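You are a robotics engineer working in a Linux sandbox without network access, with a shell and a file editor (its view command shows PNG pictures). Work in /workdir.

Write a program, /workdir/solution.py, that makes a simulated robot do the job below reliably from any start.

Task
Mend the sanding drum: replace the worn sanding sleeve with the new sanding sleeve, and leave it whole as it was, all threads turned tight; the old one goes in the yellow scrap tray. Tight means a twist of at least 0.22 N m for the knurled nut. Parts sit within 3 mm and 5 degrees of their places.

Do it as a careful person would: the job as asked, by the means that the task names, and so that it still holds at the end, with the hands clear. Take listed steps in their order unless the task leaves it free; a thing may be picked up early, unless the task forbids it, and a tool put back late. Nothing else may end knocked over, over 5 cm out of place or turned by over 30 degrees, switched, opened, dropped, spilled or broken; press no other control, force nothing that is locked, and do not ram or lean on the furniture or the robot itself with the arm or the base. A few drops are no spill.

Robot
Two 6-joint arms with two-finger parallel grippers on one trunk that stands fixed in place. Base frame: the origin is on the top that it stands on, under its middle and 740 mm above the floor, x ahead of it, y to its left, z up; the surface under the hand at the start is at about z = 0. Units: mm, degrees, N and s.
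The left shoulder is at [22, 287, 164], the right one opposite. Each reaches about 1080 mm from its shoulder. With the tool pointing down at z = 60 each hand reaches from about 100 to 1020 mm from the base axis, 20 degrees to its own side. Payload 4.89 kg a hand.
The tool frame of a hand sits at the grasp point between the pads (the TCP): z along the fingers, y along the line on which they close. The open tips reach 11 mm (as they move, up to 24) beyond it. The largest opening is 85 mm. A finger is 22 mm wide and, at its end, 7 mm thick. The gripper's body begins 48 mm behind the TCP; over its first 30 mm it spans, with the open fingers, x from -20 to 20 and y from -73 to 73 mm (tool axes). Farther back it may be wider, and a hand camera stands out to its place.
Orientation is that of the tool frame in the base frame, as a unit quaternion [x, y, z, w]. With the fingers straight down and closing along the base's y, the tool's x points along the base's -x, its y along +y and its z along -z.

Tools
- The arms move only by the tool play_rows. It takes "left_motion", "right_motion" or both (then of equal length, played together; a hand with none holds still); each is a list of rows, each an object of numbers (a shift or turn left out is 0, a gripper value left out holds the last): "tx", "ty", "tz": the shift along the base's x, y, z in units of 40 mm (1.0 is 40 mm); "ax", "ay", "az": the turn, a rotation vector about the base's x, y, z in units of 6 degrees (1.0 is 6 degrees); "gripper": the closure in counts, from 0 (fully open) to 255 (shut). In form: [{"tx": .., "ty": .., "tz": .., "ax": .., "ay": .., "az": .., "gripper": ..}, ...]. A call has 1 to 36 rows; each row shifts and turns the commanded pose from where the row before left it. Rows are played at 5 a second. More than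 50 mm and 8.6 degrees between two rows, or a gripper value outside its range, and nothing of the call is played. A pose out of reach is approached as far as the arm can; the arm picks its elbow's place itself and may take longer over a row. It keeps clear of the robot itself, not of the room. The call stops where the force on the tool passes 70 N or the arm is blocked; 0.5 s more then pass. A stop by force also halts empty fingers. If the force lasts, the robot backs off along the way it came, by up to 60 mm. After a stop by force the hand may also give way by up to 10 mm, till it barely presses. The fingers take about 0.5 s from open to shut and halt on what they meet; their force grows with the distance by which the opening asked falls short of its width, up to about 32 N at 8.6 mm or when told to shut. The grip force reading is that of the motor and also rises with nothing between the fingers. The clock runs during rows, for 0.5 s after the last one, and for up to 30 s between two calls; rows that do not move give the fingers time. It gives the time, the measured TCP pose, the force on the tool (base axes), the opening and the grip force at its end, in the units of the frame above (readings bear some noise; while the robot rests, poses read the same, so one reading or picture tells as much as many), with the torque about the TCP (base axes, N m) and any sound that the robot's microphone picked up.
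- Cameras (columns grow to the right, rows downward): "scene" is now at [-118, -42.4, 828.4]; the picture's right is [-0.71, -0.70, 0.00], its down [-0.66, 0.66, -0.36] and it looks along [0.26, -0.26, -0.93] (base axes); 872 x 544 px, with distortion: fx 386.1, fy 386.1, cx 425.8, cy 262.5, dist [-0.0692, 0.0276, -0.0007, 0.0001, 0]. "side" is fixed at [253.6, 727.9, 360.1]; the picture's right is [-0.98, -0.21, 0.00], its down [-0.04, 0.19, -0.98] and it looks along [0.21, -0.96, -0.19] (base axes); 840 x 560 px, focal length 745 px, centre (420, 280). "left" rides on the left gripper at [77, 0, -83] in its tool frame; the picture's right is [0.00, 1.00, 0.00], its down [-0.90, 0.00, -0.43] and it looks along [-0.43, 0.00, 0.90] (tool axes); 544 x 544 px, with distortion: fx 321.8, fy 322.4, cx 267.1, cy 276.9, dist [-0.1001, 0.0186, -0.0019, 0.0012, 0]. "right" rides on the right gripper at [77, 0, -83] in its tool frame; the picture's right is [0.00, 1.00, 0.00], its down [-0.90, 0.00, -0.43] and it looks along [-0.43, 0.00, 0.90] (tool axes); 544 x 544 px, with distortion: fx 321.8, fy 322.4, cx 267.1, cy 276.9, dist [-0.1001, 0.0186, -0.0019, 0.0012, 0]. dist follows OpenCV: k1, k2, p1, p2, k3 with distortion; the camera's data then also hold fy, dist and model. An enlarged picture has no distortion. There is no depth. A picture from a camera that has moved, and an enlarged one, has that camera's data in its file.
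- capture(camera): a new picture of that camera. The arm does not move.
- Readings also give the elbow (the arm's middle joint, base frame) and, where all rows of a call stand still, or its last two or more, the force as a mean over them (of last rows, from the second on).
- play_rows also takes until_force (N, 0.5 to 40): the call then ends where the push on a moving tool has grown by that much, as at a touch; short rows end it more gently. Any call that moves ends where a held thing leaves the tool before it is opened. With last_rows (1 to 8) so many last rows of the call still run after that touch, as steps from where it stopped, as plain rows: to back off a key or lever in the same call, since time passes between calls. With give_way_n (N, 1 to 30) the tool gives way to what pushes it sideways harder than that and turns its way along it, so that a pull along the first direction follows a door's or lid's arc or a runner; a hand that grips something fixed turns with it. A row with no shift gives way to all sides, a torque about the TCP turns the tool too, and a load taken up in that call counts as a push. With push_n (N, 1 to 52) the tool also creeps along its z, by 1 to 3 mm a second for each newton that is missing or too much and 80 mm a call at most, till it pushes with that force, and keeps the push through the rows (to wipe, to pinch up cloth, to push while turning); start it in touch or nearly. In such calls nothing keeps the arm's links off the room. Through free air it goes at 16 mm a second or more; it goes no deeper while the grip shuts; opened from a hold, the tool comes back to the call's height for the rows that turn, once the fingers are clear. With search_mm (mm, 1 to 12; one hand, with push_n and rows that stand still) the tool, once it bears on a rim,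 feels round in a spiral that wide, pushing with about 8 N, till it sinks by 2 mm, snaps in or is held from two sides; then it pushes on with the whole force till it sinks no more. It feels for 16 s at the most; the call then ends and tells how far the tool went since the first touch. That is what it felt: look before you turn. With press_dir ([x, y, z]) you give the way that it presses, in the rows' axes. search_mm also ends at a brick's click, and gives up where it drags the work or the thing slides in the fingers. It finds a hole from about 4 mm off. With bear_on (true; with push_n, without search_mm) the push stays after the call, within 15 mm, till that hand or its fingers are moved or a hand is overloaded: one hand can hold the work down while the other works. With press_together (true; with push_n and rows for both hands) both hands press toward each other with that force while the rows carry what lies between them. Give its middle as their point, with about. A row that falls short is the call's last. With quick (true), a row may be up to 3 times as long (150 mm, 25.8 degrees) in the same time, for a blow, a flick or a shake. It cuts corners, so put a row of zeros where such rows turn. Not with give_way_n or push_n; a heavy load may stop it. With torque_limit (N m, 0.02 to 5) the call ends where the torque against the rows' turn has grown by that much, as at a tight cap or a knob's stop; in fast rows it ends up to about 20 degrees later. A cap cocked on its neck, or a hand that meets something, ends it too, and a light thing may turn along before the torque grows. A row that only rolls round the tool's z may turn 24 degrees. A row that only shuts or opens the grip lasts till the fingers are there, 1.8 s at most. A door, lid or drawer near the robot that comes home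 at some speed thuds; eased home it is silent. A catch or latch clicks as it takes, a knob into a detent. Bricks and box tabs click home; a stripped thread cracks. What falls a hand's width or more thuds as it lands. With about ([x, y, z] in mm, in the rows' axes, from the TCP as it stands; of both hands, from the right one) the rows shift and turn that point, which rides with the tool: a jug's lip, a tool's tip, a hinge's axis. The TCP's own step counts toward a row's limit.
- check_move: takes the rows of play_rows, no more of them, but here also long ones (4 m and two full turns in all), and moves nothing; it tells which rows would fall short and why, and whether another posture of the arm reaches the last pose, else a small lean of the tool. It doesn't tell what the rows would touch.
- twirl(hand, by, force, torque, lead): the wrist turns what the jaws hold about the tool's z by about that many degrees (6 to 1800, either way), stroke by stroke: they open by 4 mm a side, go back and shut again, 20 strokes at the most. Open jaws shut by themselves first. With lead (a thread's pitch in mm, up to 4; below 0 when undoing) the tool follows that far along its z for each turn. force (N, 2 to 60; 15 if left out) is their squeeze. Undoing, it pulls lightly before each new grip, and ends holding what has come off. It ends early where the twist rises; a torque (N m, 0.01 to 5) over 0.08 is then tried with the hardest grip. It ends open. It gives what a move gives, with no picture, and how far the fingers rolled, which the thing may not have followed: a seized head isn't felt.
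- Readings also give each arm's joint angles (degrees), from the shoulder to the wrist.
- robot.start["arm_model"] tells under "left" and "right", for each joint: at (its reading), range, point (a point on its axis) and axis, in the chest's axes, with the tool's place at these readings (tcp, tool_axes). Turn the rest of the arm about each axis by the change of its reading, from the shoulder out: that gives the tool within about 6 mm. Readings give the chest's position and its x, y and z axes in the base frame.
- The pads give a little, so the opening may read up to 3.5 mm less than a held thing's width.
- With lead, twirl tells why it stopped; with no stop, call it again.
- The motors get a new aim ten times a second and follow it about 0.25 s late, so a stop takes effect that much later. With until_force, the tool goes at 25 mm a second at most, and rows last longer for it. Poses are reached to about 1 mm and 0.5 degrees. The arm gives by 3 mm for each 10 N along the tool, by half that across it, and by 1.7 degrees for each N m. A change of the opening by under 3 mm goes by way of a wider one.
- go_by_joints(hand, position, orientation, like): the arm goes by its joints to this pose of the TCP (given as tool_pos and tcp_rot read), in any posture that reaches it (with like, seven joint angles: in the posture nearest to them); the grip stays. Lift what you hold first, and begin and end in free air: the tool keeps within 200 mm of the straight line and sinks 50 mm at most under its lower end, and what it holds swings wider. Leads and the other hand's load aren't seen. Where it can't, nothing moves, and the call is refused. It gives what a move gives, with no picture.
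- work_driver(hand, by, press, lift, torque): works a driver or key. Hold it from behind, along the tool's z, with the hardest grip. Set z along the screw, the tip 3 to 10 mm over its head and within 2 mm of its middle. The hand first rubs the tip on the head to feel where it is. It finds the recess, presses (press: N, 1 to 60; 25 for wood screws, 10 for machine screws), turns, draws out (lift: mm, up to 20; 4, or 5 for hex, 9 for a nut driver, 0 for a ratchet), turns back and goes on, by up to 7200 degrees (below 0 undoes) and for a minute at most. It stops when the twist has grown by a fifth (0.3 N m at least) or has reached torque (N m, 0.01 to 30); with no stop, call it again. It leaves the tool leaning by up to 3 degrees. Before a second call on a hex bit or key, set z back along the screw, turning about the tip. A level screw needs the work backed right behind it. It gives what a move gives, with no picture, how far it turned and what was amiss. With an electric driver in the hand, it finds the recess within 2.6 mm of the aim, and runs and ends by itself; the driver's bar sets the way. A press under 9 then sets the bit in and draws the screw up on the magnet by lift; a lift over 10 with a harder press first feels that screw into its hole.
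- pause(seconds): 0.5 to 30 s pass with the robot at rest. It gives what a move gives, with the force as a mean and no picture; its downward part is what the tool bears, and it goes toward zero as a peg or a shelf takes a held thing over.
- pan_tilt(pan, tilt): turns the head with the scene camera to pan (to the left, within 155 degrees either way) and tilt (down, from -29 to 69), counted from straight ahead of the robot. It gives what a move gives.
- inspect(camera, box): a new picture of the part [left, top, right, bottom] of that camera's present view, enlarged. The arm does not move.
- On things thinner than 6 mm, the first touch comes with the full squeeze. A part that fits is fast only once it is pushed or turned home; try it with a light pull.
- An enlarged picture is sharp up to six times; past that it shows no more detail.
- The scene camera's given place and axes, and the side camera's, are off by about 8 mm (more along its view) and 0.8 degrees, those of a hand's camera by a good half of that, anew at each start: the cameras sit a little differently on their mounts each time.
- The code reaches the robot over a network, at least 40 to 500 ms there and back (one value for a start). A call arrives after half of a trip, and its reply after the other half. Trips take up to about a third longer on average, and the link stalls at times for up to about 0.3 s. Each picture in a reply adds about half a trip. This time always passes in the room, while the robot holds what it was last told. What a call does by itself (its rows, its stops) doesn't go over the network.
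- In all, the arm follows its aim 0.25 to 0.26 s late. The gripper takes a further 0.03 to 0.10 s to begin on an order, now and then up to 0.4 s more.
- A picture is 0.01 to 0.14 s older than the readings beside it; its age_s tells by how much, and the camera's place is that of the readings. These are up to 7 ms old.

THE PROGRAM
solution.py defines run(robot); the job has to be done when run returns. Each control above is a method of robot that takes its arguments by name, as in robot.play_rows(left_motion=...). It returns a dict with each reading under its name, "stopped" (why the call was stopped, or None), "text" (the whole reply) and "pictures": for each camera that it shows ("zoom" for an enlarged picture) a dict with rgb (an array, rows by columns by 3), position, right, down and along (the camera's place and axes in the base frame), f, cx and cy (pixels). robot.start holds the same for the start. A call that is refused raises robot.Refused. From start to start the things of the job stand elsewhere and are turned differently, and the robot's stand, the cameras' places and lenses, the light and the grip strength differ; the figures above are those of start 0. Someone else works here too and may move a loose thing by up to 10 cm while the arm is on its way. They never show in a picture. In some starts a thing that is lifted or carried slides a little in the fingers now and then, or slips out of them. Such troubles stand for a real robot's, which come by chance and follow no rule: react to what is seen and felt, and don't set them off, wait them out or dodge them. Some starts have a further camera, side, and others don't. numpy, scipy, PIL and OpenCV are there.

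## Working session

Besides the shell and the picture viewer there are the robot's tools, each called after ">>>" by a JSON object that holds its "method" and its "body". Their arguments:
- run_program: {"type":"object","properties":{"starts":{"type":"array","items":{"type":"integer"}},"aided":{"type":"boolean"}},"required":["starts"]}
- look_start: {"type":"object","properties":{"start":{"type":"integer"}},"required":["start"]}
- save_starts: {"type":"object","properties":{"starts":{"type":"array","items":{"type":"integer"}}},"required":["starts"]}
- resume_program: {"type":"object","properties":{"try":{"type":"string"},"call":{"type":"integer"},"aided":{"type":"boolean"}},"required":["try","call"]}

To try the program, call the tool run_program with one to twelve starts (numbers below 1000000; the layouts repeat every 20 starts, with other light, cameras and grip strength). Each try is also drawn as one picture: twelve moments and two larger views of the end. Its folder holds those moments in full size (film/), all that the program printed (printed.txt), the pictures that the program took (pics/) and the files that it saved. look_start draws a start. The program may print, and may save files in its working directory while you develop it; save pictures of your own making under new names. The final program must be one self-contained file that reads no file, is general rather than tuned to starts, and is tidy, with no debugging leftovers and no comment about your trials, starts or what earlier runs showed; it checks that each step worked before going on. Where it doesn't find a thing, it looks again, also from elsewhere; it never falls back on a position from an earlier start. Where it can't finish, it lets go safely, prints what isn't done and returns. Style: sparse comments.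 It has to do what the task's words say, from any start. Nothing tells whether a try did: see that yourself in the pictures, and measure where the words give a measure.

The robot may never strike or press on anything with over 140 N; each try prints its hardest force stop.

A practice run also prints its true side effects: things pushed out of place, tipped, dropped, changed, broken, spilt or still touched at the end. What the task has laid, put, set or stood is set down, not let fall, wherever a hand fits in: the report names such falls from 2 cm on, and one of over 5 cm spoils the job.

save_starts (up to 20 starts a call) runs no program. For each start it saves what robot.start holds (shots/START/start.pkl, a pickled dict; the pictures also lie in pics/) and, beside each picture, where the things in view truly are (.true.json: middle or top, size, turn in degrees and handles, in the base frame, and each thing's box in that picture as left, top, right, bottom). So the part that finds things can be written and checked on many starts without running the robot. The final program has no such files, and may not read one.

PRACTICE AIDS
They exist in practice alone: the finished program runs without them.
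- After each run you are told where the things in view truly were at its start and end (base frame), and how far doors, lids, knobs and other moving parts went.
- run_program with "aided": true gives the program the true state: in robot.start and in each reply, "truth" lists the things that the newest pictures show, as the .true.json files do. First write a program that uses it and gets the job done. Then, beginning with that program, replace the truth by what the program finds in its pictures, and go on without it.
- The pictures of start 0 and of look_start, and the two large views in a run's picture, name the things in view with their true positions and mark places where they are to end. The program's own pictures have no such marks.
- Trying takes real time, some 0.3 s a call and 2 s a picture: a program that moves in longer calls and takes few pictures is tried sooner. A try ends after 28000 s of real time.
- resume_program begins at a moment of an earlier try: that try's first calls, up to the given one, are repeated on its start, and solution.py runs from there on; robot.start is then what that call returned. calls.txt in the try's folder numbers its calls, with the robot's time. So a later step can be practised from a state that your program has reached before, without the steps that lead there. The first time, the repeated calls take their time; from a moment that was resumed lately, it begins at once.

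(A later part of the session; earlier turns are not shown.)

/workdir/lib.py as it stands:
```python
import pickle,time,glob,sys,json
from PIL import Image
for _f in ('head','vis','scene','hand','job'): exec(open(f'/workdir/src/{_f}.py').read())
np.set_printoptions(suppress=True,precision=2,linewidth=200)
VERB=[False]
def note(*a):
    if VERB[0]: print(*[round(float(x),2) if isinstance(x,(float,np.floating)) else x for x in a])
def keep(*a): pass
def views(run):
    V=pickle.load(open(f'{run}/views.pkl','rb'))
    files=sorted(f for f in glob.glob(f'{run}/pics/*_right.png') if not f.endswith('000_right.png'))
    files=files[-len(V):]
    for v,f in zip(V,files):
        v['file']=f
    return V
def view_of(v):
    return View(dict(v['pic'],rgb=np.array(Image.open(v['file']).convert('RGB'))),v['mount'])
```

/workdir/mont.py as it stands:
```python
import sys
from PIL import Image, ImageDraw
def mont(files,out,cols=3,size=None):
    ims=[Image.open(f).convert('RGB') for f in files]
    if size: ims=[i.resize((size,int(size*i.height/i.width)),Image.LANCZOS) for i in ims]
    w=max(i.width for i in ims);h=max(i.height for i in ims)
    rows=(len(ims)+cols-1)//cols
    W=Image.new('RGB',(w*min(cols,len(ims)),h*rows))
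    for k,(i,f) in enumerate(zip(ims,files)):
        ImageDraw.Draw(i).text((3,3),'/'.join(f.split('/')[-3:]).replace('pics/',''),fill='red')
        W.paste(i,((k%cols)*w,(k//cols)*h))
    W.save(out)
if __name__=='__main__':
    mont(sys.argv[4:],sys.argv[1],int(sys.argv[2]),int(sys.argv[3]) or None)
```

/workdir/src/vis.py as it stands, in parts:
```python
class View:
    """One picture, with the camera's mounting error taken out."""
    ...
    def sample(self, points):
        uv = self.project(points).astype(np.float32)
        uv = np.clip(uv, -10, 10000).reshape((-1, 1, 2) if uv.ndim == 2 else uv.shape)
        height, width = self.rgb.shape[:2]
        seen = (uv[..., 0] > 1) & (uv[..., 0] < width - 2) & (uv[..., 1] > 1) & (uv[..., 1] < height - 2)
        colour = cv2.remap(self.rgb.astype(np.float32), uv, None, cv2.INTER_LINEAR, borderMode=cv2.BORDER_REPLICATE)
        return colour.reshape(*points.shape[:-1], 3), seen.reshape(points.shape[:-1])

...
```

View /workdir/runs/016_start20/film.png

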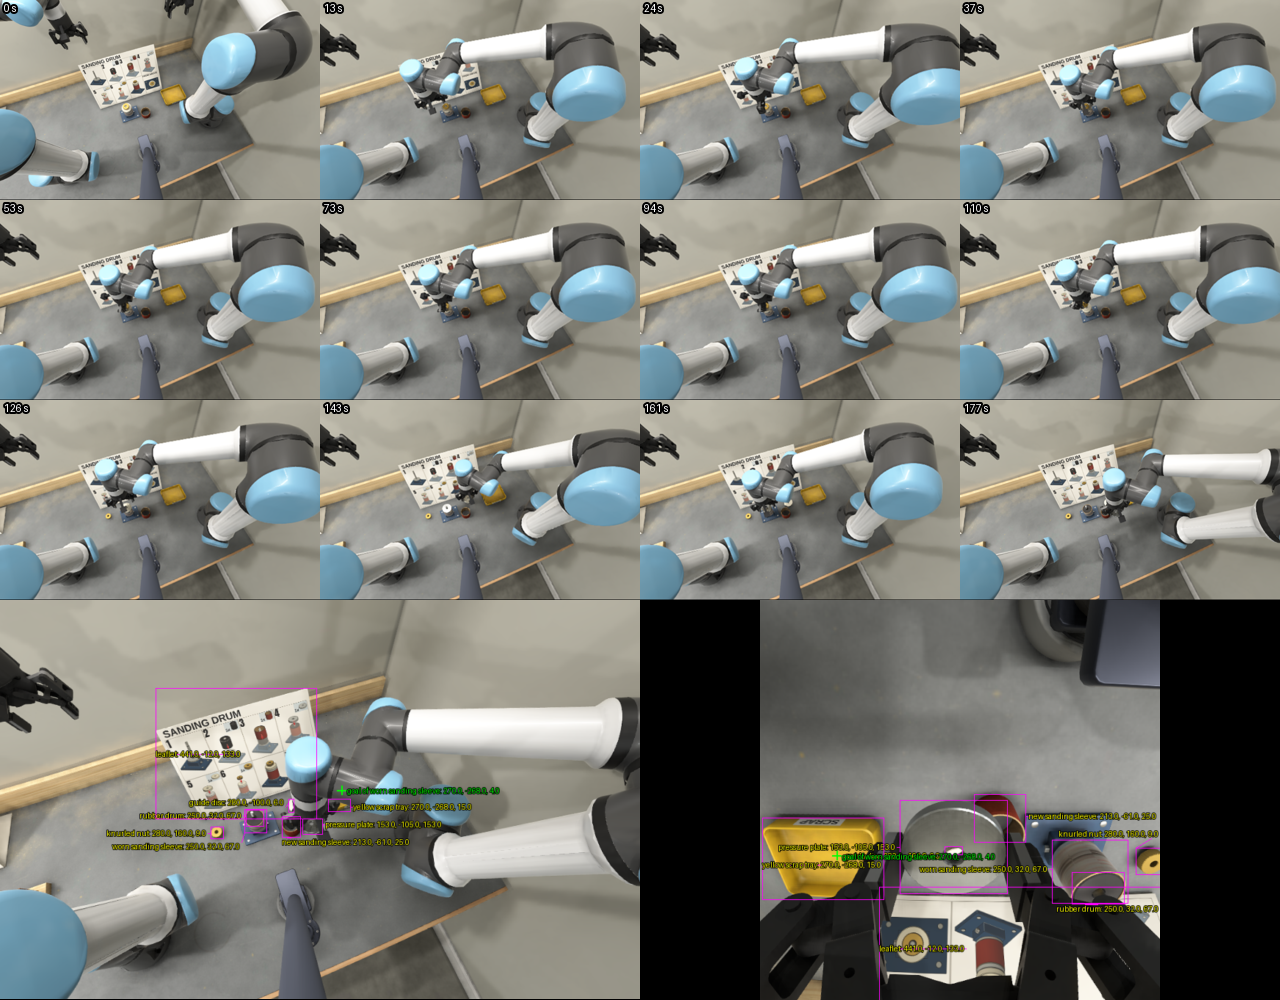

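```bash
cd /workdir; tail -8 runs/016_start20/calls.txt | cut -c1-400; python3 - <<'E'
import pickle,numpy as np
s=pickle.load(open('shots/0/start.pkl','rb'))
print(s.keys())
import json
print(json.dumps(s['arm_model'],default=lambda x:x.tolist())[:3000])
E
python3 mont.py v/a.png 2 700 runs/016_start20/film/11*.png runs/016_start31/film/11*.png runs/016_start26/film/11*.png runs/016_start30/film/11*.png
```

```text
78 164.1 s play_rows
79 167.6 s play_rows
80 167.7 s capture
81 171.1 s play_rows
82 172.1 s play_rows
83 174.3 s play_rows
84 175.4 s play_rows
85 176.8 s play_rows
dict_keys(['stopped', 'text', 't', 'left_tool_pos', 'left_tcp_rot', 'left_wrist_force', 'left_moment', 'left_grip_width', 'left_finger_force', 'left_joint angles', 'left_elbow', 'right_tool_pos', 'right_tcp_rot', 'right_wrist_force', 'right_moment', 'right_grip_width', 'right_finger_force', 'right_joint angles', 'right_elbow', 'chest position', 'chest axes', 'head pan, tilt', 'pictures', 'arm_model'])
{"left": {"at": [16.18, 12.49, 0.0, 79.04, 91.52, 89.99, 16.17], "range": [[-170.0, 170.0], [-95.0, 112.0], [0.0, 0.0], [2.0, 164.0], [-66.0, 273.0], [-170.0, 170.0], [-175.0, 175.0]], "point": [[60.0, 420.0, 0.0], [21.6, 287.5, 0.0], [21.6, 287.5, 0.0], [146.4, 387.7, 415.0], [522.7, 278.5, 404.5], [487.3, 156.5, 404.5], [583.3, 128.6, 304.5]], "axis": [[0.0, 0.0, -1.0], [0.2786, 0.9604, 0.0], [0.0, 0.0, 0.0], [0.2786, 0.9604, 0.0], [-0.2786, -0.9604, 0.0], [0.9604, -0.2786, -0.0001], [0.0002, 0.0002, 1.0]], "slides": [false, false, false, false, false, false, false], "tcp": [583.3, 128.6, 162.4], "tool_axes": [[-1.0, 0.0001, 0.0002], [0.0001, 1.0, -0.0002], [-0.0002, -0.0002, -1.0]]}, "right": {"at": [1.88, -7.67, 0.0, 97.8, 90.13, 90.0, 1.88], "range": [[-170.0, 170.0], [-95.0, 112.0], [0.0, 0.0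], [2.0, 164.0], [-66.0, 273.0], [-170.0, 170.0], [-175.0, 175.0]], "point": [[60.0, -420.0, 0.0], [55.5, -282.1, 0.0], [55.5, -282.1, 0.0], [3.1, -414.9, 421.2], [394.9, -402.0, 420.3], [390.7, -275.1, 420.3], [490.6, -271.8, 320.3]], "axis": [[0.0, 0.0, 1.0], [-0.0328, 0.9995, 0.0], [0.0, 0.0, 0.0], [-0.0328, 0.9995, 0.0], [0.0328, -0.9995, 0.0], [-0.9995, -0.0328, 0.0], [0.0, 0.0001, -1.0]], "slides": [false, false, false, false, false, false, false], "tcp": [490.6, -271.8, 178.3], "tool_axes": [[-1.0, 0.0, 0.0], [0.0, 1.0, 0.0001], [0.0, 0.0001, -1.0]]}}
```

View /workdir/v/a.png

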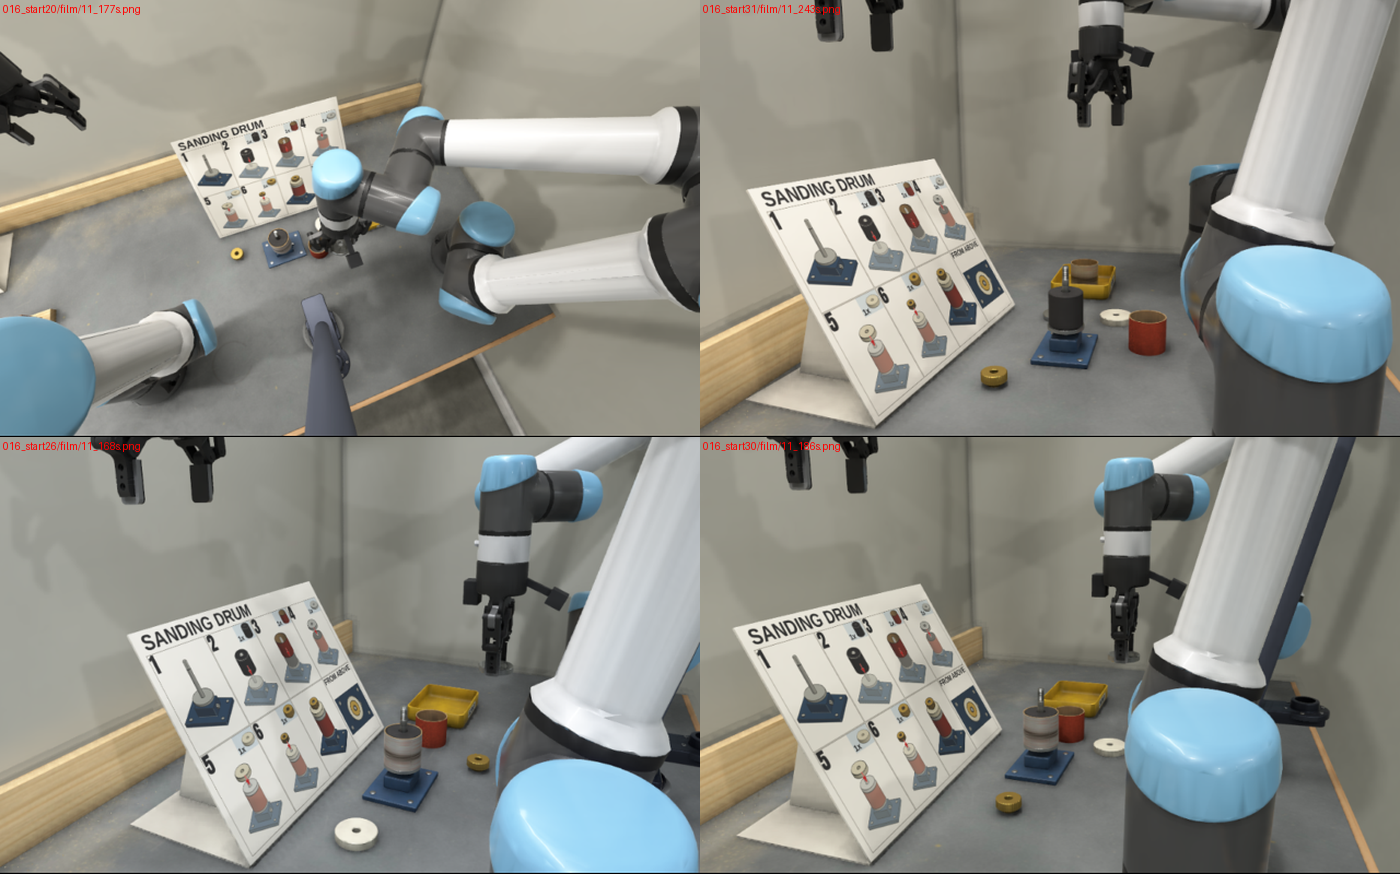

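```bash
cd /workdir; cat > kin.py <<'E'
import pickle,numpy as np
from scipy.spatial.transform import Rotation as Rot
from scipy.optimize import least_squares
np.set_printoptions(suppress=True,precision=1,linewidth=200)
def load(n,side='right'):
    s=pickle.load(open(f'/workdir/shots/{n}/start.pkl','rb'))
    return s,s['arm_model'][side]
def fk(s,m,q):
    R=np.eye(3);t=np.zeros(3);pts=[]
    for k in range(7):
        p=np.array(m['point'][k]);a=np.array(m['axis'][k],float)
        pts.append(R@p+t)
        if np.linalg.norm(a)>0:
            r=Rot.from_rotvec(a/np.linalg.norm(a)*np.radians(q[k]-m['at'][k])).as_matrix()
            t=R@(p-r@p)+t;R=R@r
    C=np.array(s['chest axes']).T;c=np.array(s['chest position'])
    return [C@p+c for p in pts],C@(R@np.array(m['tcp'])+t)+c,C@R@np.array(m['tool_axes']).T
def ik(s,m,pos,yaw=0):
    want=(Rot.from_euler('z',yaw,degrees=True)*Rot.from_quat([0,1,0,0])).as_matrix()
    def f(q):
        _,p,A=fk(s,m,q)
        return np.r_[p-pos,200*(A-want).ravel(),q[2]]
    q0=np.array(m['at'],float)
    # walk
    p0=fk(s,m,q0)[1];goal=np.array(pos,float)
    for u in (0.33,0.66,1):
        pos=p0+(goal-p0)*u
        q0=least_squares(f,q0).x
    return q0,fk(s,m,q0)[0]
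E
python3 - <<'E'
from kin import *
for n in range(20):
    s,m=load(n)
    print(n,s['chest position'],np.round(s['chest axes'][0],3),m['point'][0],s['right_tool_pos'],s['right_elbow'])
for n,p in ((0,(159,-99,165)),(6,(203,-74,170)),(7,(222,-78,170)),(10,(198,-55,170))):
    s,m=load(n);q,P=ik(s,m,p);print(n,p,q,P[3])
E
grep -B1 -A0 "blocked" runs/016_start31/log.txt | cut -c1-330 | head -12;  for s in 26 27 30; do grep -m1 "blocked" runs/016_start$s/log.txt | cut -c1-130; done
```

```text
0 [0.2, 0.0, 164.0] [1. 0. 0.] [60.0, -420.0, 0.0] [490.8, -271.9, 342.2] [4.8, -415.1, 586.0]
1 [0.1, 0.3, 164.1] [1. 0. 0.] [60.0, -420.0, 0.0] [450.4, -150.1, 414.4] [28.0, -424.6, 589.1]
2 [-0.0, -0.1, 163.9] [1. 0. 0.] [60.0, -420.0, 0.0] [500.8, -253.1, 373.4] [21.3, -415.2, 584.5]
3 [-0.1, -0.0, 164.1] [1. 0. 0.] [60.0, -420.0, 0.0] [470.5, -305.6, 366.3] [-24.2, -408.5, 581.1]
4 [0.0, -0.2, 164.2] [1. 0. 0.] [60.0, -420.0, 0.0] [478.9, -399.4, 360.4] [-32.0, -386.8, 575.8]
5 [0.1, -0.0, 164.2] [1. 0. 0.] [60.0, -420.0, 0.0] [579.2, -235.3, 365.5] [101.2, -408.5, 586.6]
6 [0.1, 0.1, 164.0] [1. 0. 0.] [60.0, -420.0, 0.0] [528.3, -189.0, 383.9] [74.6, -410.1, 587.9]
7 [0.0, 0.0, 164.0] [1. 0. 0.] [60.0, -420.0, 0.0] [514.8, -222.9, 374.2] [43.3, -414.6, 588.4]
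8 [-0.2, -0.1, 164.0] [1. 0. 0.] [60.0, -420.0, 0.0] [460.5, -392.0, 383.7] [-45.6, -384.4, 572.9]
9 [-0.0, 0.1, 164.0] [1. 0. 0.] [60.0, -420.0, 0.0] [577.9, -179.5, 320.7] [121.0, -398.4, 582.8]
10 [0.1, 0.0, 164.0] [1. 0. 0.] [60.0, -420.0, 0.0] [520.2, -210.0, 379.8] [55.7, -414.2, 589.3]
11 [0.1, 0.2, 164.1] [1. 0. 0.] [60.0, -420.0, 0.0] [548.6, -261.3, 311.6] [62.5, -412.3, 585.9]
12 [-0.1, -0.2, 164.0] [1. 0. 0.] [60.0, -420.0, 0.0] [636.8, -297.9, 309.8] [141.0, -413.5, 582.1]
13 [-0.1, -0.1, 164.0] [1. 0. 0.] [60.0, -420.0, 0.0] [552.3, -284.1, 368.2] [59.1, -411.7, 588.0]
14 [-0.1, -0.0, 164.0] [1. 0. 0.] [60.0, -420.0, 0.0] [518.0, -215.7, 376.0] [53.0, -413.9, 588.4]
15 [0.1, -0.0, 164.0] [1. 0. 0.] [60.0, -420.0, 0.0] [599.0, -370.8, 370.6] [91.9, -416.8, 587.1]
16 [-0.0, 0.1, 163.9] [1. 0. 0.] [60.0, -420.0, 0.0] [517.7, -215.5, 359.2] [50.2, -416.5, 591.5]
17 [-0.1, 0.0, 163.9] [1. 0. 0.] [60.0, -420.0, 0.0] [459.4, -121.2, 380.1] [47.4, -417.2, 591.6]
18 [-0.0, 0.1, 163.8] [1. 0. 0.] [60.0, -420.0, 0.0] [526.0, -195.5, 408.2] [71.3, -409.8, 588.1]
19 [0.0, 0.1, 164.0] [1. 0. 0.] [60.0, -420.0, 0.0] [571.6, -233.7, 384.9] [95.9, -407.2, 585.2]
0 (159, -99, 165) [ 49.4 -21.   -0.  134.1 113.1  90.   49.4] [ -44.4 -531.3  560.7]
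6 (203, -74, 170) [ 46.6 -14.6  -0.  129.2 114.6  90.   46.6] [ -18.5 -492.7  575.4]
7 (222, -78, 170) [ 43.9 -13.9   0.  128.7 114.8  90.   43.9] [ -18.3 -485.6  576.6]
10 (198, -55, 170) [ 49.2 -11.9   0.  127.3 115.4  90.   49.2] [  -2.5 -481.8  579.9]
STEP put on the new sleeve
  #115 play_ right_m=16 t=222.0 p=276.2 -136.1 278.6 e=-0.6 -0.4 -30.8 F=-0.3 -0.3 0.2 Mz=-0.02 w=85.1 ff=0.0 stopped in row 7 (right hand): the arm was blocked; the commanded pose is now the measured one [the right forearm leant on something, up to 55 N hardest press of base, trunk or arm so far: 53 N stops so far: 1]
TROUBLE put_on the arm did not get there (stopped in row 7 (right hand): the arm was blocked; the commanded pose is now the measured one)
--
  #118 play_ right_m=3 t=225.0 p=276.7 -136.4 278.7 e=-0.3 -0.1 -30.9 F=-0.3 -0.7 -0.8 Mz=-0.03 w=85.1 ff=0.0  [the right forearm leant on something, up to 19 N hardest press of base, trunk or arm so far: 53 N stops so far: 1]
  #119 play_ right_m=12 t=226.2 p=275.5 -135.4 277.8 e=0.2 0.3 -30.4 F=-0.1 0.0 0.0 Mz=0.0 w=85.1 ff=0.1 stopped in row 3 (right hand): the arm was blocked; the commanded pose is now the measured one [the right forearm leant on something, up to 62 N hardest press of base, trunk or arm so far: 53 N stops so far: 2]
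TROUBLE put_on the arm did not get there (stopped in row 3 (right hand): the arm was blocked; the commanded pose is now the measured one)
--
  #122 play_ right_m=3 t=229.2 p=275.6 -135.5 277.7 e=0.2 0.3 -30.4 F=0.2 0.0 -1.0 Mz=-0.03 w=85.1 ff=0.1  [the right forearm leant on something, up to 15 N hardest press of base, trunk or arm so far: 53 N stops so far: 2]
  #123 play_ right_m=12 t=230.3 p=275.6 -135.1 276.9 e=0.1 0.3 -30.5 F=-0.1 -0.8 -0.1 Mz=-0.02 w=85.1 ff=0.0 stopped in row 3 (right hand): the arm was blocked (forearm on something outside); the commanded pose is now the measured one [the right forearm leant on something, up to 47 N hardest press of base, trunk or arm so far: 5
TROUBLE put_on the arm did not get there (stopped in row 3 (right hand): the arm was blocked (forearm on something outside); the commanded pose is now the measured one)
--
  #84 play_ right_m=14 t=163.4 p=204.8 -71.3 168.0 e=0.5 -0.0 0.2 F=-0.1 -0.7 -0.5 Mz=0.0 w=52.9 ff=36.0 stopped in row 9 (right h
  #81 play_ right_m=15 t=165.0 p=226.5 -81.5 168.8 e=0.3 -0.0 0.3 F=0.6 0.6 -0.2 Mz=0.0 w=52.9 ff=34.8 stopped in row 9 (right han
  #82 play_ right_m=14 t=178.7 p=205.2 -59.2 167.6 e=0.5 0.1 0.2 F=0.0 0.1 -0.5 Mz=0.01 w=52.6 ff=39.9 stopped in row 9 (right han
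```

```bash
cd /workdir; cat > t_top.py <<'E'
from lib import *
from PIL import ImageDraw
ims=[]
for n in range(20):
    s=pickle.load(open(f'shots/{n}/start.pkl','rb'))
    v=View(s['pictures']['scene'])
    xs=np.arange(800,-300,-3.5);ys=np.arange(600,-800,-3.5)
    X,Y=np.meshgrid(xs,ys,indexing='ij')
    c,seen=v.sample(np.stack([X,Y,0*X],-1))
    im=Image.fromarray((np.clip(c*1.2,0,255)*seen[...,None]).astype(np.uint8))
    d=ImageDraw.Draw(im)
    for y in (-500,-600,-700):
        u=(600-y)/3.5; d.line([(u,0),(u,8)],fill='red'); 
        for x in (400,200,0): d.ellipse([u-1,(800-x)/3.5-1,u+1,(800-x)/3.5+1],fill='red')
    d.text((3,3),str(n),fill='red')
    ims.append(im)
w,h=ims[0].size
W=Image.new('RGB',(w*4,h*5))
for k,i in enumerate(ims): W.paste(i,(k%4*w,k//4*h))
W.save('v/a.png');print(W.size)
E
python3 t_top.py
```

```text
(1600, 1575)
```

View /workdir/v/a.png

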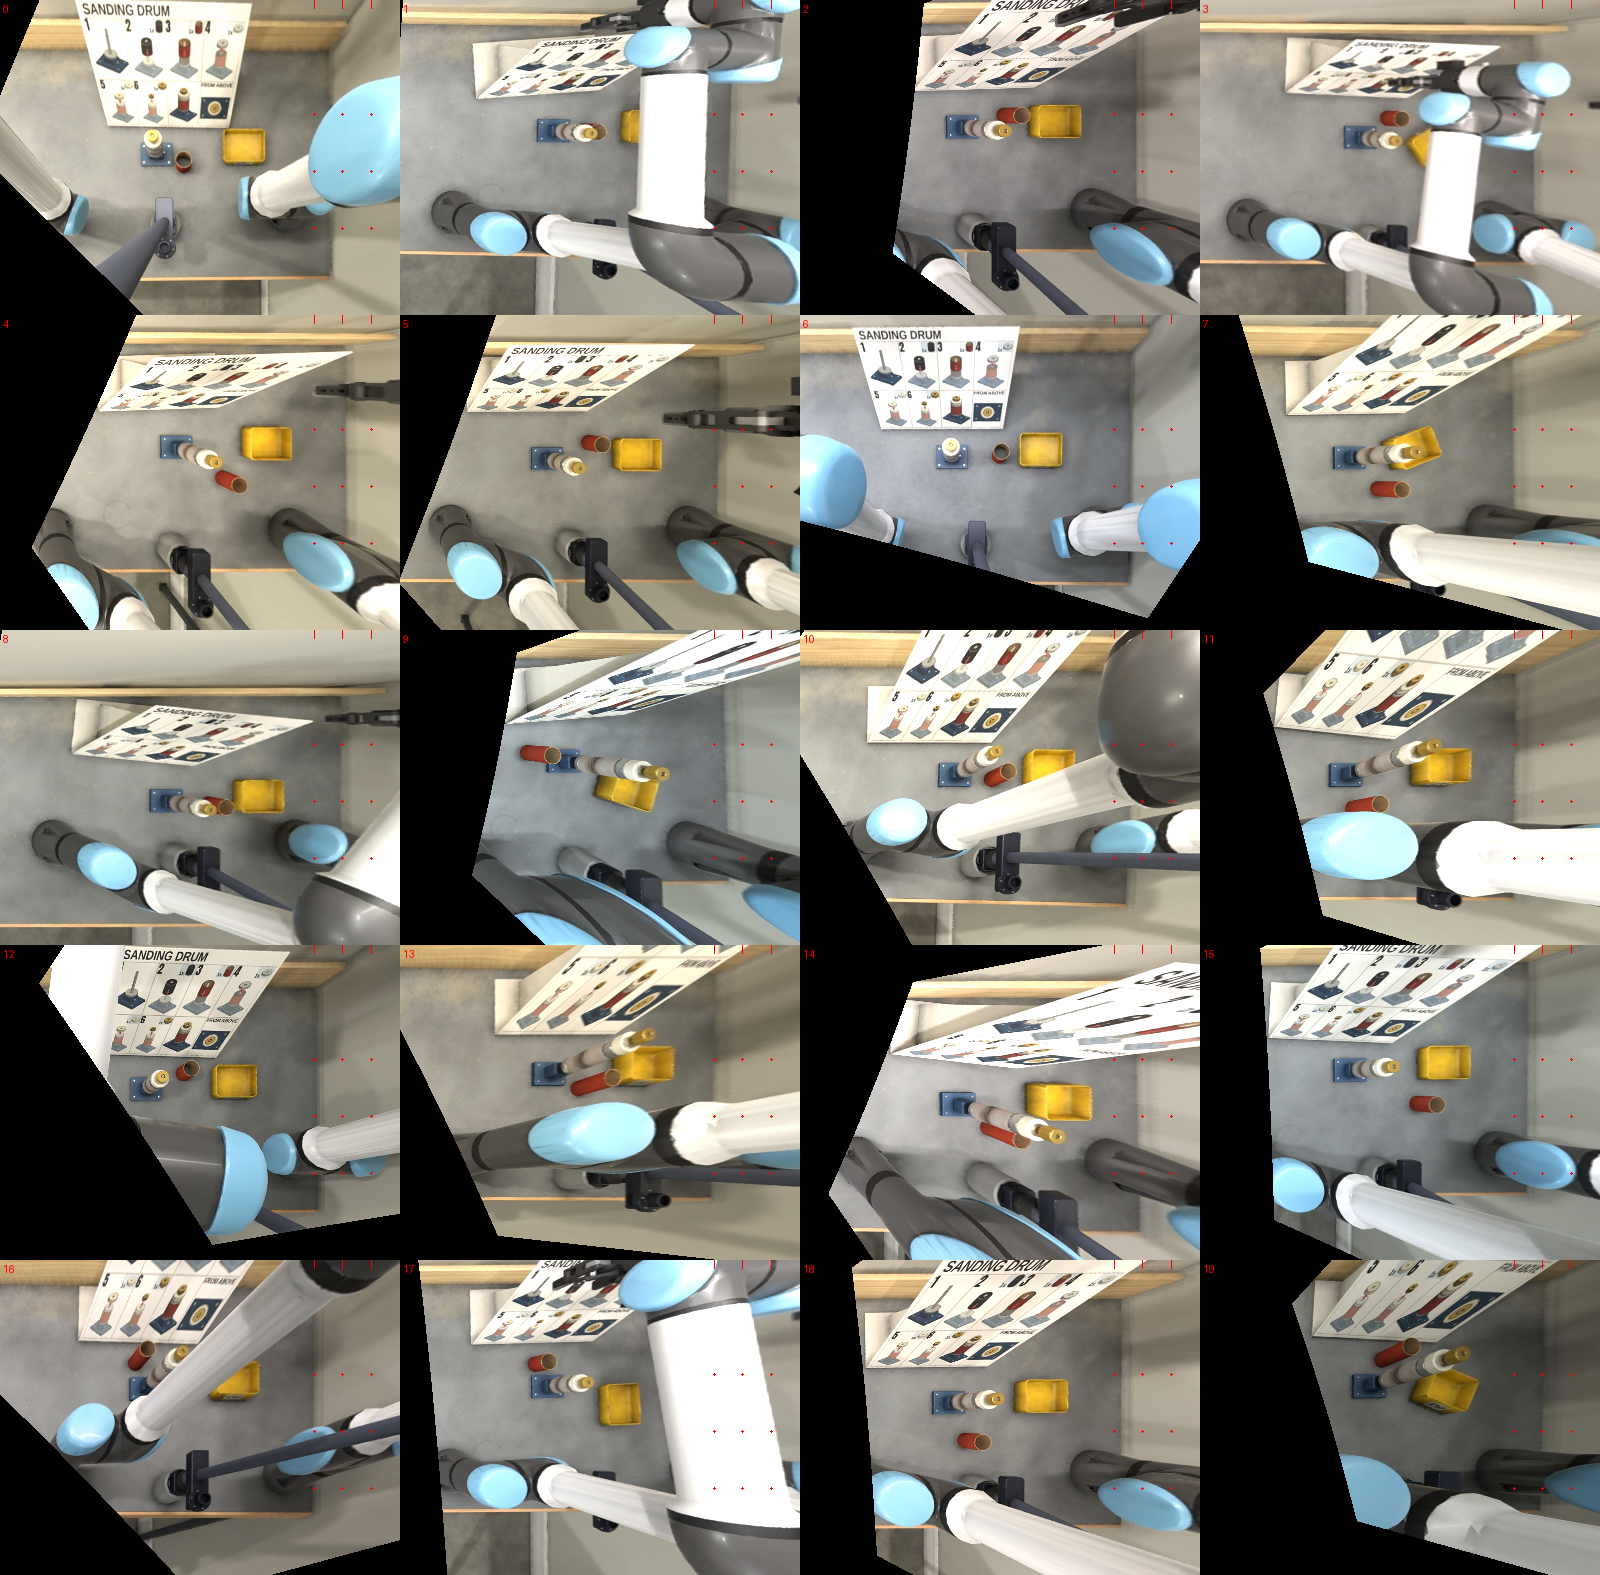

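```bash
cd /workdir; cat > t_elb.py <<'E'
from kin import *
s,m=load(0)
print(ik(s,m,(276,-136,278))[1][3])
for z in (30,110,172,280,400):
    print('z',z); print('     ',*[f'{y:5d}' for y in range(100,-401,-50)])
    for x in range(450,99,-50):
        out=[]
        for y in range(100,-401,-50):
            q,P=ik(s,m,(x,y,z)); out.append(f'{P[3][1]:5.0f}')
        print(f'{x:5d}',*out)
E
python3 t_elb.py; python3 - <<'E'
import json,glob
for n in range(20):
    T={}
    for f in glob.glob(f'/workdir/shots/{n}/**/*.true.json',recursive=True):
        d=json.load(open(f))
        d=d if isinstance(d,list) else d.get('things',d)
        for t in d: T[t['name']]=t
    print(n,*[(k[:6],T[k].get('centre') or T[k].get('top'),T[k].get('yaw')) for k in ('worn sanding sleeve','new sanding sleeve','yellow scrap tray','leaflet') if k in T])
E
```

```text
[ -80.5 -495.5  557.9]
z 30
        100    50     0   -50  -100  -150  -200  -250  -300  -350  -400
  450  -262  -289  -315  -339  -361  -380  -395  -407  -415  -420  -423
  400  -266  -294  -321  -346  -369  -388  -402  -411  -413  -411  -407
  350  -270  -300  -328  -354  -378  -398  -411  -416  -411  -397  -380
  300  -275  -305  -335  -364  -390  -412  -425  -424  -406  -370  -329
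  250  -278  -311  -343  -375  -405  -430  -445  -439  -397  -314  -220
  200  -281  -316  -350  -386  -421  -453  -474  -464  -378  -194   -37
  150  -283  -319  -356  -396  -437  -479  -515  -508  -339  -101   -29
  100  -283  -320  -359  -402  -450  -504  -562  -577  -288  -217   -62
z 110
        100    50     0   -50  -100  -150  -200  -250  -300  -350  -400
  450  -287  -316  -342  -365  -385  -400  -410  -414  -412  -406  -399
  400  -296  -326  -353  -378  -399  -413  -421  -419  -410  -394  -376
  350  -305  -336  -366  -393  -415  -430  -435  -427  -406  -375  -341
  300  -314  -347  -380  -410  -434  -451  -454  -438  -400  -344  -285
  250  -322  -358  -394  -428  -457  -478  -481  -455  -391  -293  -194
  200  -329  -368  -408  -447  -483  -510  -517  -481  -375  -197   -39
  150  -334  -376  -420  -465  -509  -546  -563  -522  -340   -82    -5
  100  -337  -381  -428  -478  -531  -581  -616  -585  -280  -205   -39
z 172
        100    50     0   -50  -100  -150  -200  -250  -300  -350  -400
  450  -303  -332  -358  -381  -399  -412  -418  -417  -411  -399  -387
  400  -314  -345  -373  -397  -415  -427  -430  -424  -408  -386  -363
  350  -326  -358  -388  -414  -434  -446  -446  -432  -404  -366  -327
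  300  -337  -372  -405  -434  -457  -469  -466  -443  -398  -337  -275
  250  -348  -386  -423  -456  -483  -498  -494  -460  -390  -290  -193
  200  -357  -399  -440  -478  -511  -532  -530  -485  -375  -201   -46
  150  -365  -409  -454  -499  -540  -570  -575  -523  -342   -81    -5
  100  -369  -416  -465  -515  -564  -606  -627  -583  -280  -204   -38
z 280
        100    50     0   -50  -100  -150  -200  -250  -300  -350  -400
  450  -318  -349  -375  -397  -414  -423  -426  -421  -409  -394  -377
  400  -333  -364  -392  -415  -431  -440  -438  -427  -407  -380  -353
  350  -347  -381  -411  -435  -452  -459  -454  -435  -403  -362  -320
  300  -361  -397  -430  -457  -476  -483  -474  -446  -398  -336  -273
  250  -374  -414  -450  -480  -503  -512  -500  -461  -390  -294  -202
  200  -386  -429  -469  -504  -531  -545  -534  -484  -377  -212   -65
  150  -395  -441  -485  -526  -560  -581  -576  -518  -345   -93   -19
  100  -401  -449  -497  -543  -585  -616  -624  -575  -285  -212   -51
z 400
        100    50     0   -50  -100  -150  -200  -250  -300  -350  -400
  450  -314  -348  -376  -398  -414  -424  -426  -421  -409  -394  -378
  400  -330  -364  -393  -416  -432  -440  -438  -426  -407  -382  -356
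  350  -346  -382  -412  -436  -452  -458  -452  -434  -404  -365  -327
  300  -361  -399  -431  -457  -475  -480  -471  -444  -399  -342  -286
  250  -375  -415  -451  -480  -500  -506  -494  -457  -392  -305  -222
  200  -388  -430  -469  -502  -526  -536  -524  -477  -380  -232   -97
  150  -397  -442  -485  -522  -552  -569  -561  -508  -352  -120   -52
  100  -403  -451  -497  -539  -575  -601  -605  -559  -295  -228   -81
0 ('worn s', [250.0, 32.0, 67.0], -90.0) ('new sa', [213.0, -61.0, 25.0], 165.0) ('yellow', [270.0, -268.0, 15.0], -90.0) ('leafle', [441.0, -13.0, 133.0], -91.0)
1 ('worn s', [350.0, 82.0, 67.0], -90.0) ('new sa', [351.0, -24.0, 25.0], 33.0) ('yellow', [370.0, -218.0, 15.0], -90.0) ('leafle', [570.0, 149.0, 133.0], -85.0)
2 ('worn s', [350.0, 32.0, 67.0], -90.0) ('new sa', [390.0, -116.0, 25.0], -114.0) ('yellow', [370.0, -268.0, 15.0], -90.0) ('leafle', [577.0, -2.0, 133.0], -88.0)
3 ('worn s', [350.0, 32.0, 67.0], -90.0) ('new sa', [418.0, -66.0, 25.0], 157.0) ('yellow', [332.0, -208.0, 15.0], 122.0) ('leafle', [591.0, 79.0, 133.0], -92.0)
4 ('worn s', [350.0, -18.0, 67.0], -90.0) ('new sa', [241.0, -184.0, 25.0], 172.0) ('yellow', [370.0, -318.0, 15.0], -90.0) ('leafle', [578.0, 50.0, 133.0], -88.0)
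5 ('worn s', [300.0, 82.0, 67.0], -90.0) ('new sa', [357.0, -66.0, 25.0], 127.0) ('yellow', [320.0, -218.0, 15.0], -90.0) ('leafle', [561.0, 157.0, 133.0], -89.0)
6 ('worn s', [300.0, 82.0, 67.0], -90.0) ('new sa', [306.0, -83.0, 25.0], -76.0) ('yellow', [320.0, -218.0, 15.0], -90.0) ('leafle', [492.0, 117.0, 133.0], -90.0)
7 ('worn s', [300.0, 82.0, 67.0], -90.0) ('new sa', [191.0, -25.0, 25.0], -59.0) ('yellow', [332.0, -117.0, 15.0], 111.0) ('leafle', [551.0, 97.0, 133.0], -89.0)
8 ('worn s', [200.0, 32.0, 67.0], -90.0) ('new sa', [188.0, -118.0, 25.0], 101.0) ('leafle', [437.0, 140.0, 133.0], -96.0)
9 ('worn s', [350.0, 32.0, 67.0], -90.0) ('new sa', [378.0, 153.0, 25.0], 62.0) ('yellow', [259.0, -161.0, 15.0], -108.0) ('leafle', [592.0, 33.0, 133.0], -85.0)
10 ('worn s', [300.0, 82.0, 67.0], -90.0) ('new sa', [290.0, -48.0, 25.0], 66.0) ('yellow', [320.0, -218.0, 15.0], -90.0) ('leafle', [503.0, 177.0, 133.0], -89.0)
11 ('worn s', [300.0, 82.0, 67.0], -90.0) ('new sa', [185.0, 50.0, 25.0], -125.0) ('yellow', [320.0, -218.0, 15.0], -90.0) ('leafle', [541.0, 114.0, 133.0], -96.0)
12 ('worn s', [300.0, 82.0, 67.0], -90.0) ('new sa', [355.0, -51.0, 25.0], -6.0) ('yellow', [320.0, -218.0, 15.0], -90.0) ('leafle', [512.0, 42.0, 133.0], -92.0)
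13 ('worn s', [350.0, 82.0, 67.0], -90.0) ('new sa', [303.0, -31.0, 25.0], -86.0) ('yellow', [370.0, -218.0, 15.0], -90.0) ('leafle', [583.0, 63.0, 133.0], -89.0)
14 ('worn s', [250.0, 82.0, 67.0], -90.0) ('new sa', [170.0, -26.0, 25.0], 124.0) ('yellow', [270.0, -218.0, 15.0], -90.0) ('leafle', [492.0, 87.0, 133.0], -96.0)
15 ('worn s', [350.0, 82.0, 67.0], -90.0) ('new sa', [232.0, -151.0, 25.0], -51.0) ('leafle', [548.0, 146.0, 133.0], -93.0)
16 ('worn s', [350.0, 82.0, 67.0], -90.0) ('new sa', [443.0, 115.0, 25.0], 158.0) ('yellow', [370.0, -218.0, 15.0], -90.0) ('leafle', [608.0, 107.0, 133.0], -91.0)
17 ('worn s', [350.0, 82.0, 67.0], -90.0) ('new sa', [429.0, 120.0, 25.0], -93.0) ('yellow', [285.0, -152.0, 15.0], 2.0) ('leafle', [598.0, 137.0, 133.0], -89.0)
18 ('worn s', [300.0, 82.0, 67.0], -90.0) ('new sa', [168.0, 21.0, 25.0], -179.0) ('leafle', [519.0, 160.0, 133.0], -89.0)
19 ('worn s', [350.0, 32.0, 67.0], -90.0) ('new sa', [443.0, -18.0, 25.0], -105.0) ('leafle', [605.0, 13.0, 133.0], -93.0)
```

```bash
cd /workdir; awk '/STEP put on the new/,/STEP put on the pressure/' runs/016_start25/log.txt | cut -c1-250 | sed 's/yellow=.*//; s/pressure=.*knurled=[^ ]* //'
```

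```text
STEP put on the new sleeve
  #109 play_ right_m=12 t=210.4 p=352.1 -69.2 110.8 e=0.0 0.0 0.3 F=0.5 -0.3 0.4 Mz=0.0 w=85.1 ff=0.0  
PIC 30 rubber=[300,82,67]/-90/0 new=[357,-66,25]/127/0 worn=[320,-219,29]/-90/0 
bench? new sleeve [356.78 -66.71] 0.56 True
   rim 1.00 red 1.00
  #111 play_ right_m=3 t=211.7 p=355.8 -67.9 110.9 e=0.0 0.1 0.3 F=-0.2 0.1 0.0 Mz=-0.01 w=73.3 ff=0.0  
  #112 play_ right_m=17 until_f=6 t=215.7 p=356.0 -66.8 49.1 e=0.0 0.1 0.3 F=1.0 -0.1 0.6 Mz=0.02 w=73.3 ff=0.0  
  #113 play_ right_m=2 t=216.7 p=356.2 -67.6 47.9 e=0.0 0.1 0.3 F=0.2 -0.5 0.2 Mz=0.02 w=73.3 ff=0.0  
  #114 play_ right_m=2 t=217.6 p=356.8 -66.3 48.0 e=0.0 0.1 0.3 F=-0.1 0.3 0.9 Mz=-0.01 w=73.3 ff=0.0  
PIC 31 new=[357,-66,25]/127/0 worn=[320,-219,29]/-90/0 
between new sleeve [[[0.99 -0.47] 0.50]]
  #116 play_ right_m=2 t=219.0 p=356.8 -66.3 48.2 e=0.0 0.0 0.3 F=-0.3 0.5 -0.2 Mz=-0.01 w=54.4 ff=7.9  
  #117 play_ right_m=13 t=222.1 p=298.9 81.8 193.2 e=0.0 0.1 0.3 F=-0.4 -0.1 -0.6 Mz=0.0 w=54.4 ff=8.0  
PIC 32 rubber=[300,82,67]/-90/0 new=[299,82,170]/127/0 worn=[320,-219,29]/-90/0 
hold new sleeve [[[0.79 -0.28] 0.48]]
  #119 play_ right_m=4 t=223.6 p=298.7 81.6 145.4 e=0.0 0.1 0.3 F=-0.1 0.4 -0.4 Mz=0.02 w=54.4 ff=7.7  
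  #120 play_ right_m=2 t=224.6 p=299.7 81.9 144.5 e=0.0 0.0 0.3 F=0.6 -0.1 -0.6 Mz=0.0 w=54.4 ff=7.6  
  #121 play_ right_m=16 until_f=4 t=228.6 p=300.2 82.3 89.2 e=0.0 0.1 0.3 F=-0.2 0.5 -0.2 Mz=0.01 w=54.4 ff=8.0 stopped in row 16 (right hand): the force on the tool changed by as much as was asked; the commanded pose now lies on the row's line, as f
slide new sleeve [0.32 0.28 -1.00]
  #122 play_ right_m=1 t=229.5 p=300.2 82.3 89.2 e=0.0 0.1 0.3 F=-0.1 0.1 0.7 Mz=-0.01 w=70.8 ff=0.1  
  #123 play_ right_m=4 t=230.9 p=299.8 81.8 151.5 e=0.0 0.0 0.3 F=-0.1 0.2 -0.1 Mz=0.01 w=70.8 ff=0.0  
  #124 play_ right_m=3 t=232.2 p=299.7 81.8 151.4 e=0.0 0.1 0.3 F=-0.3 -0.1 0.7 Mz=-0.03 w=85.3 ff=0.1  
PIC 33 rubber=[300,82,67]/-90/0 new=[300,82,67]/127/0 worn=[320,-219,29]/-90/0 
drum? new sleeve over seat 3.25 0.61
   rim 0.58 red 1.00
TROUBLE put_on the new sleeve is not on its seat
  #126 play_ right_m=2 t=238.5 p=299.7 81.8 151.4 e=0.0 0.1 0.3 F=0.1 -0.1 0.9 Mz=-0.02 w=85.3 ff=0.0  
  #127 play_ right_m=1 t=239.3 p=299.7 81.8 151.4 e=0.0 0.1 0.3 F=0.2 -0.3 -0.1 Mz=-0.02 w=85.3 ff=0.1  
  #128 play_ right_m=3 t=240.4 p=299.8 82.0 173.6 e=0.0 0.1 0.3 F=0.6 -0.1 -0.4 Mz=0.0 w=85.3 ff=0.1  
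  #129 play_ right_m=3 t=241.6 p=299.6 81.9 155.7 e=0.0 0.1 0.3 F=0.1 -0.2 -0.5 Mz=-0.01 w=85.3 ff=0.1  
PIC 34 rubber=[300,82,67]/-90/0 new=[300,82,67]/127/0 worn=[320,-219,29]/-90/0 
drum? new sleeve over seat 3.25 0.60
   rim 0.58 red 1.00
  #131 play_ right_m=3 t=247.9 p=299.6 81.9 155.8 e=0.0 0.1 0.3 F=0.4 -0.2 0.6 Mz=-0.02 w=85.3 ff=0.0  
PIC 35 rubber=[300,82,67]/-90/0 new=[300,82,67]/127/0 worn=[320,-219,29]/-90/0 
drum? new sleeve over seat 3.25 0.60
   rim 0.61 red 1.00
  #133 play_ right_m=3 t=254.6 p=299.6 81.9 155.7 e=0.0 0.1 0.3 F=0.4 0.1 0.2 Mz=0.0 w=73.1 ff=0.0  
  #134 play_ right_m=17 until_f=6 t=258.6 p=299.4 82.0 94.3 e=0.0 0.1 0.3 F=-0.8 -0.3 -0.3 Mz=0.01 w=73.1 ff=0.1  
  #135 play_ right_m=2 t=259.6 p=299.6 82.1 93.1 e=0.0 0.1 0.3 F=0.4 0.3 -0.1 Mz=-0.01 w=73.1 ff=0.1  
PIC 36 rubber=[300,82,67]/-90/0 new=[300,82,67]/127/0 worn=[320,-219,29]/-90/0 
between new sleeve [[[-1.48 0.14] 0.53]]
  #137 play_ right_m=2 t=260.9 p=300.4 82.5 93.5 e=0.0 0.1 0.3 F=-0.9 0.5 0.2 Mz=0.01 w=54.5 ff=8.0  
  #138 play_ right_m=5 t=262.4 p=300.0 82.0 191.2 e=0.0 0.1 0.3 F=-0.7 1.0 0.1 Mz=0.04 w=54.5 ff=7.7  
PIC 37 rubber=[300,82,67]/-89/0 new=[299,82,164]/127/0 worn=[320,-219,29]/-90/0 
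hold new sleeve [[[-2.52 0.66] 0.50]]
  #140 play_ right_m=4 t=263.9 p=299.5 81.2 143.1 e=0.0 0.1 0.3 F=-0.2 -0.5 0.6 Mz=-0.03 w=54.5 ff=7.7  
  #141 play_ right_m=2 t=264.9 p=299.2 82.0 144.3 e=0.0 0.1 0.3 F=-1.2 -0.2 -0.8 Mz=-0.04 w=54.5 ff=7.9  
  #142 play_ right_m=2 t=265.9 p=300.2 82.5 143.9 e=0.0 0.1 0.3 F=0.5 -0.4 0.5 Mz=0.0 w=54.5 ff=8.2  
  #143 play_ right_m=16 until_f=4 t=269.4 p=300.6 82.4 93.3 e=0.0 0.1 0.3 F=0.1 -0.9 -0.7 Mz=-0.02 w=54.5 ff=8.3 stopped in row 15 (right hand): the force on the tool changed by as much as was asked; the commanded pose now lies on the row's line, as 
slide new sleeve [0.72 0.38 3.05]
  #144 play_ right_m=2 push_n=7 search_=4 t=272.4 p=300.3 81.7 84.4 e=0.0 0.1 0.3 F=0.5 0.0 0.5 Mz=0.0 w=54.0 ff=7.8 stopped in row 2 (right hand): it sank and bears again, or is held from two sides; the commanded pose is now the measured one [the ri
searched new sleeve [0.42 -0.32 -5.85] [0.00 0.11 -0.00]
  #145 play_ right_m=1 t=273.4 p=300.3 81.7 84.4 e=0.0 0.1 0.3 F=-0.3 0.3 0.8 Mz=0.0 w=70.7 ff=0.1  
  #146 play_ right_m=4 t=274.7 p=299.8 81.6 145.5 e=0.0 0.1 0.3 F=-0.1 -0.1 0.0 Mz=0.02 w=70.7 ff=0.1  
  #147 play_ right_m=3 t=276.1 p=299.8 81.6 145.4 e=0.0 0.1 0.3 F=0.0 -0.3 -0.6 Mz=-0.01 w=85.2 ff=0.0  
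PIC 38 rubber=[300,82,67]/-89/0 new=[300,82,67]/127/0 worn=[320,-219,29]/-90/0 
drum? new sleeve over seat 2.50 0.59
   rim 0.68 red 1.00
  #149 play_ right_m=3 t=282.6 p=300.0 82.1 153.4 e=0.0 0.1 0.3 F=0.0 -0.1 -0.7 Mz=0.01 w=85.2 ff=0.1  
PIC 39 rubber=[300,82,67]/-89/0 new=[300,82,67]/127/0 worn=[320,-219,29]/-90/0 
drum? new sleeve over seat 3.25 0.61
   rim 0.62 red 1.00
TROUBLE put_on the new sleeve is not on its seat
  #151 play_ right_m=2 t=288.8 p=300.0 82.1 153.4 e=0.0 0.1 0.3 F=0.5 -0.4 -0.4 Mz=0.0 w=85.2 ff=0.2  
  #152 play_ right_m=1 t=289.6 p=300.0 82.1 153.4 e=0.0 0.1 0.3 F=-0.7 -0.3 0.3 Mz=-0.03 w=85.2 ff=0.1  
  #153 play_ right_m=3 t=290.8 p=299.7 81.9 172.3 e=0.1 -0.0 0.3 F=0.0 0.3 0.3 Mz=0.03 w=85.2 ff=0.0  
  #154 play_ right_m=3 t=291.9 p=299.3 81.9 154.0 e=0.1 -0.0 0.3 F=-0.4 0.2 0.3 Mz=0.0 w=85.2 ff=0.1  
PIC 40 rubber=[300,82,67]/-89/0 new=[300,82,67]/127/0 worn=[320,-219,29]/-90/0 
drum? new sleeve over seat 2.50 0.60
   rim 0.64 red 1.00
  #156 play_ right_m=3 t=298.3 p=299.5 82.0 152.8 e=0.1 -0.0 0.3 F=-0.4 0.7 0.1 Mz=0.0 w=85.2 ff=0.1  
PIC 41 rubber=[300,82,67]/-89/0 new=[300,82,67]/127/0 worn=[320,-219,29]/-90/0 
drum? new sleeve over seat 2.50 0.61
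   rim 0.72 red 1.00
STEP put on the pressure plate
```

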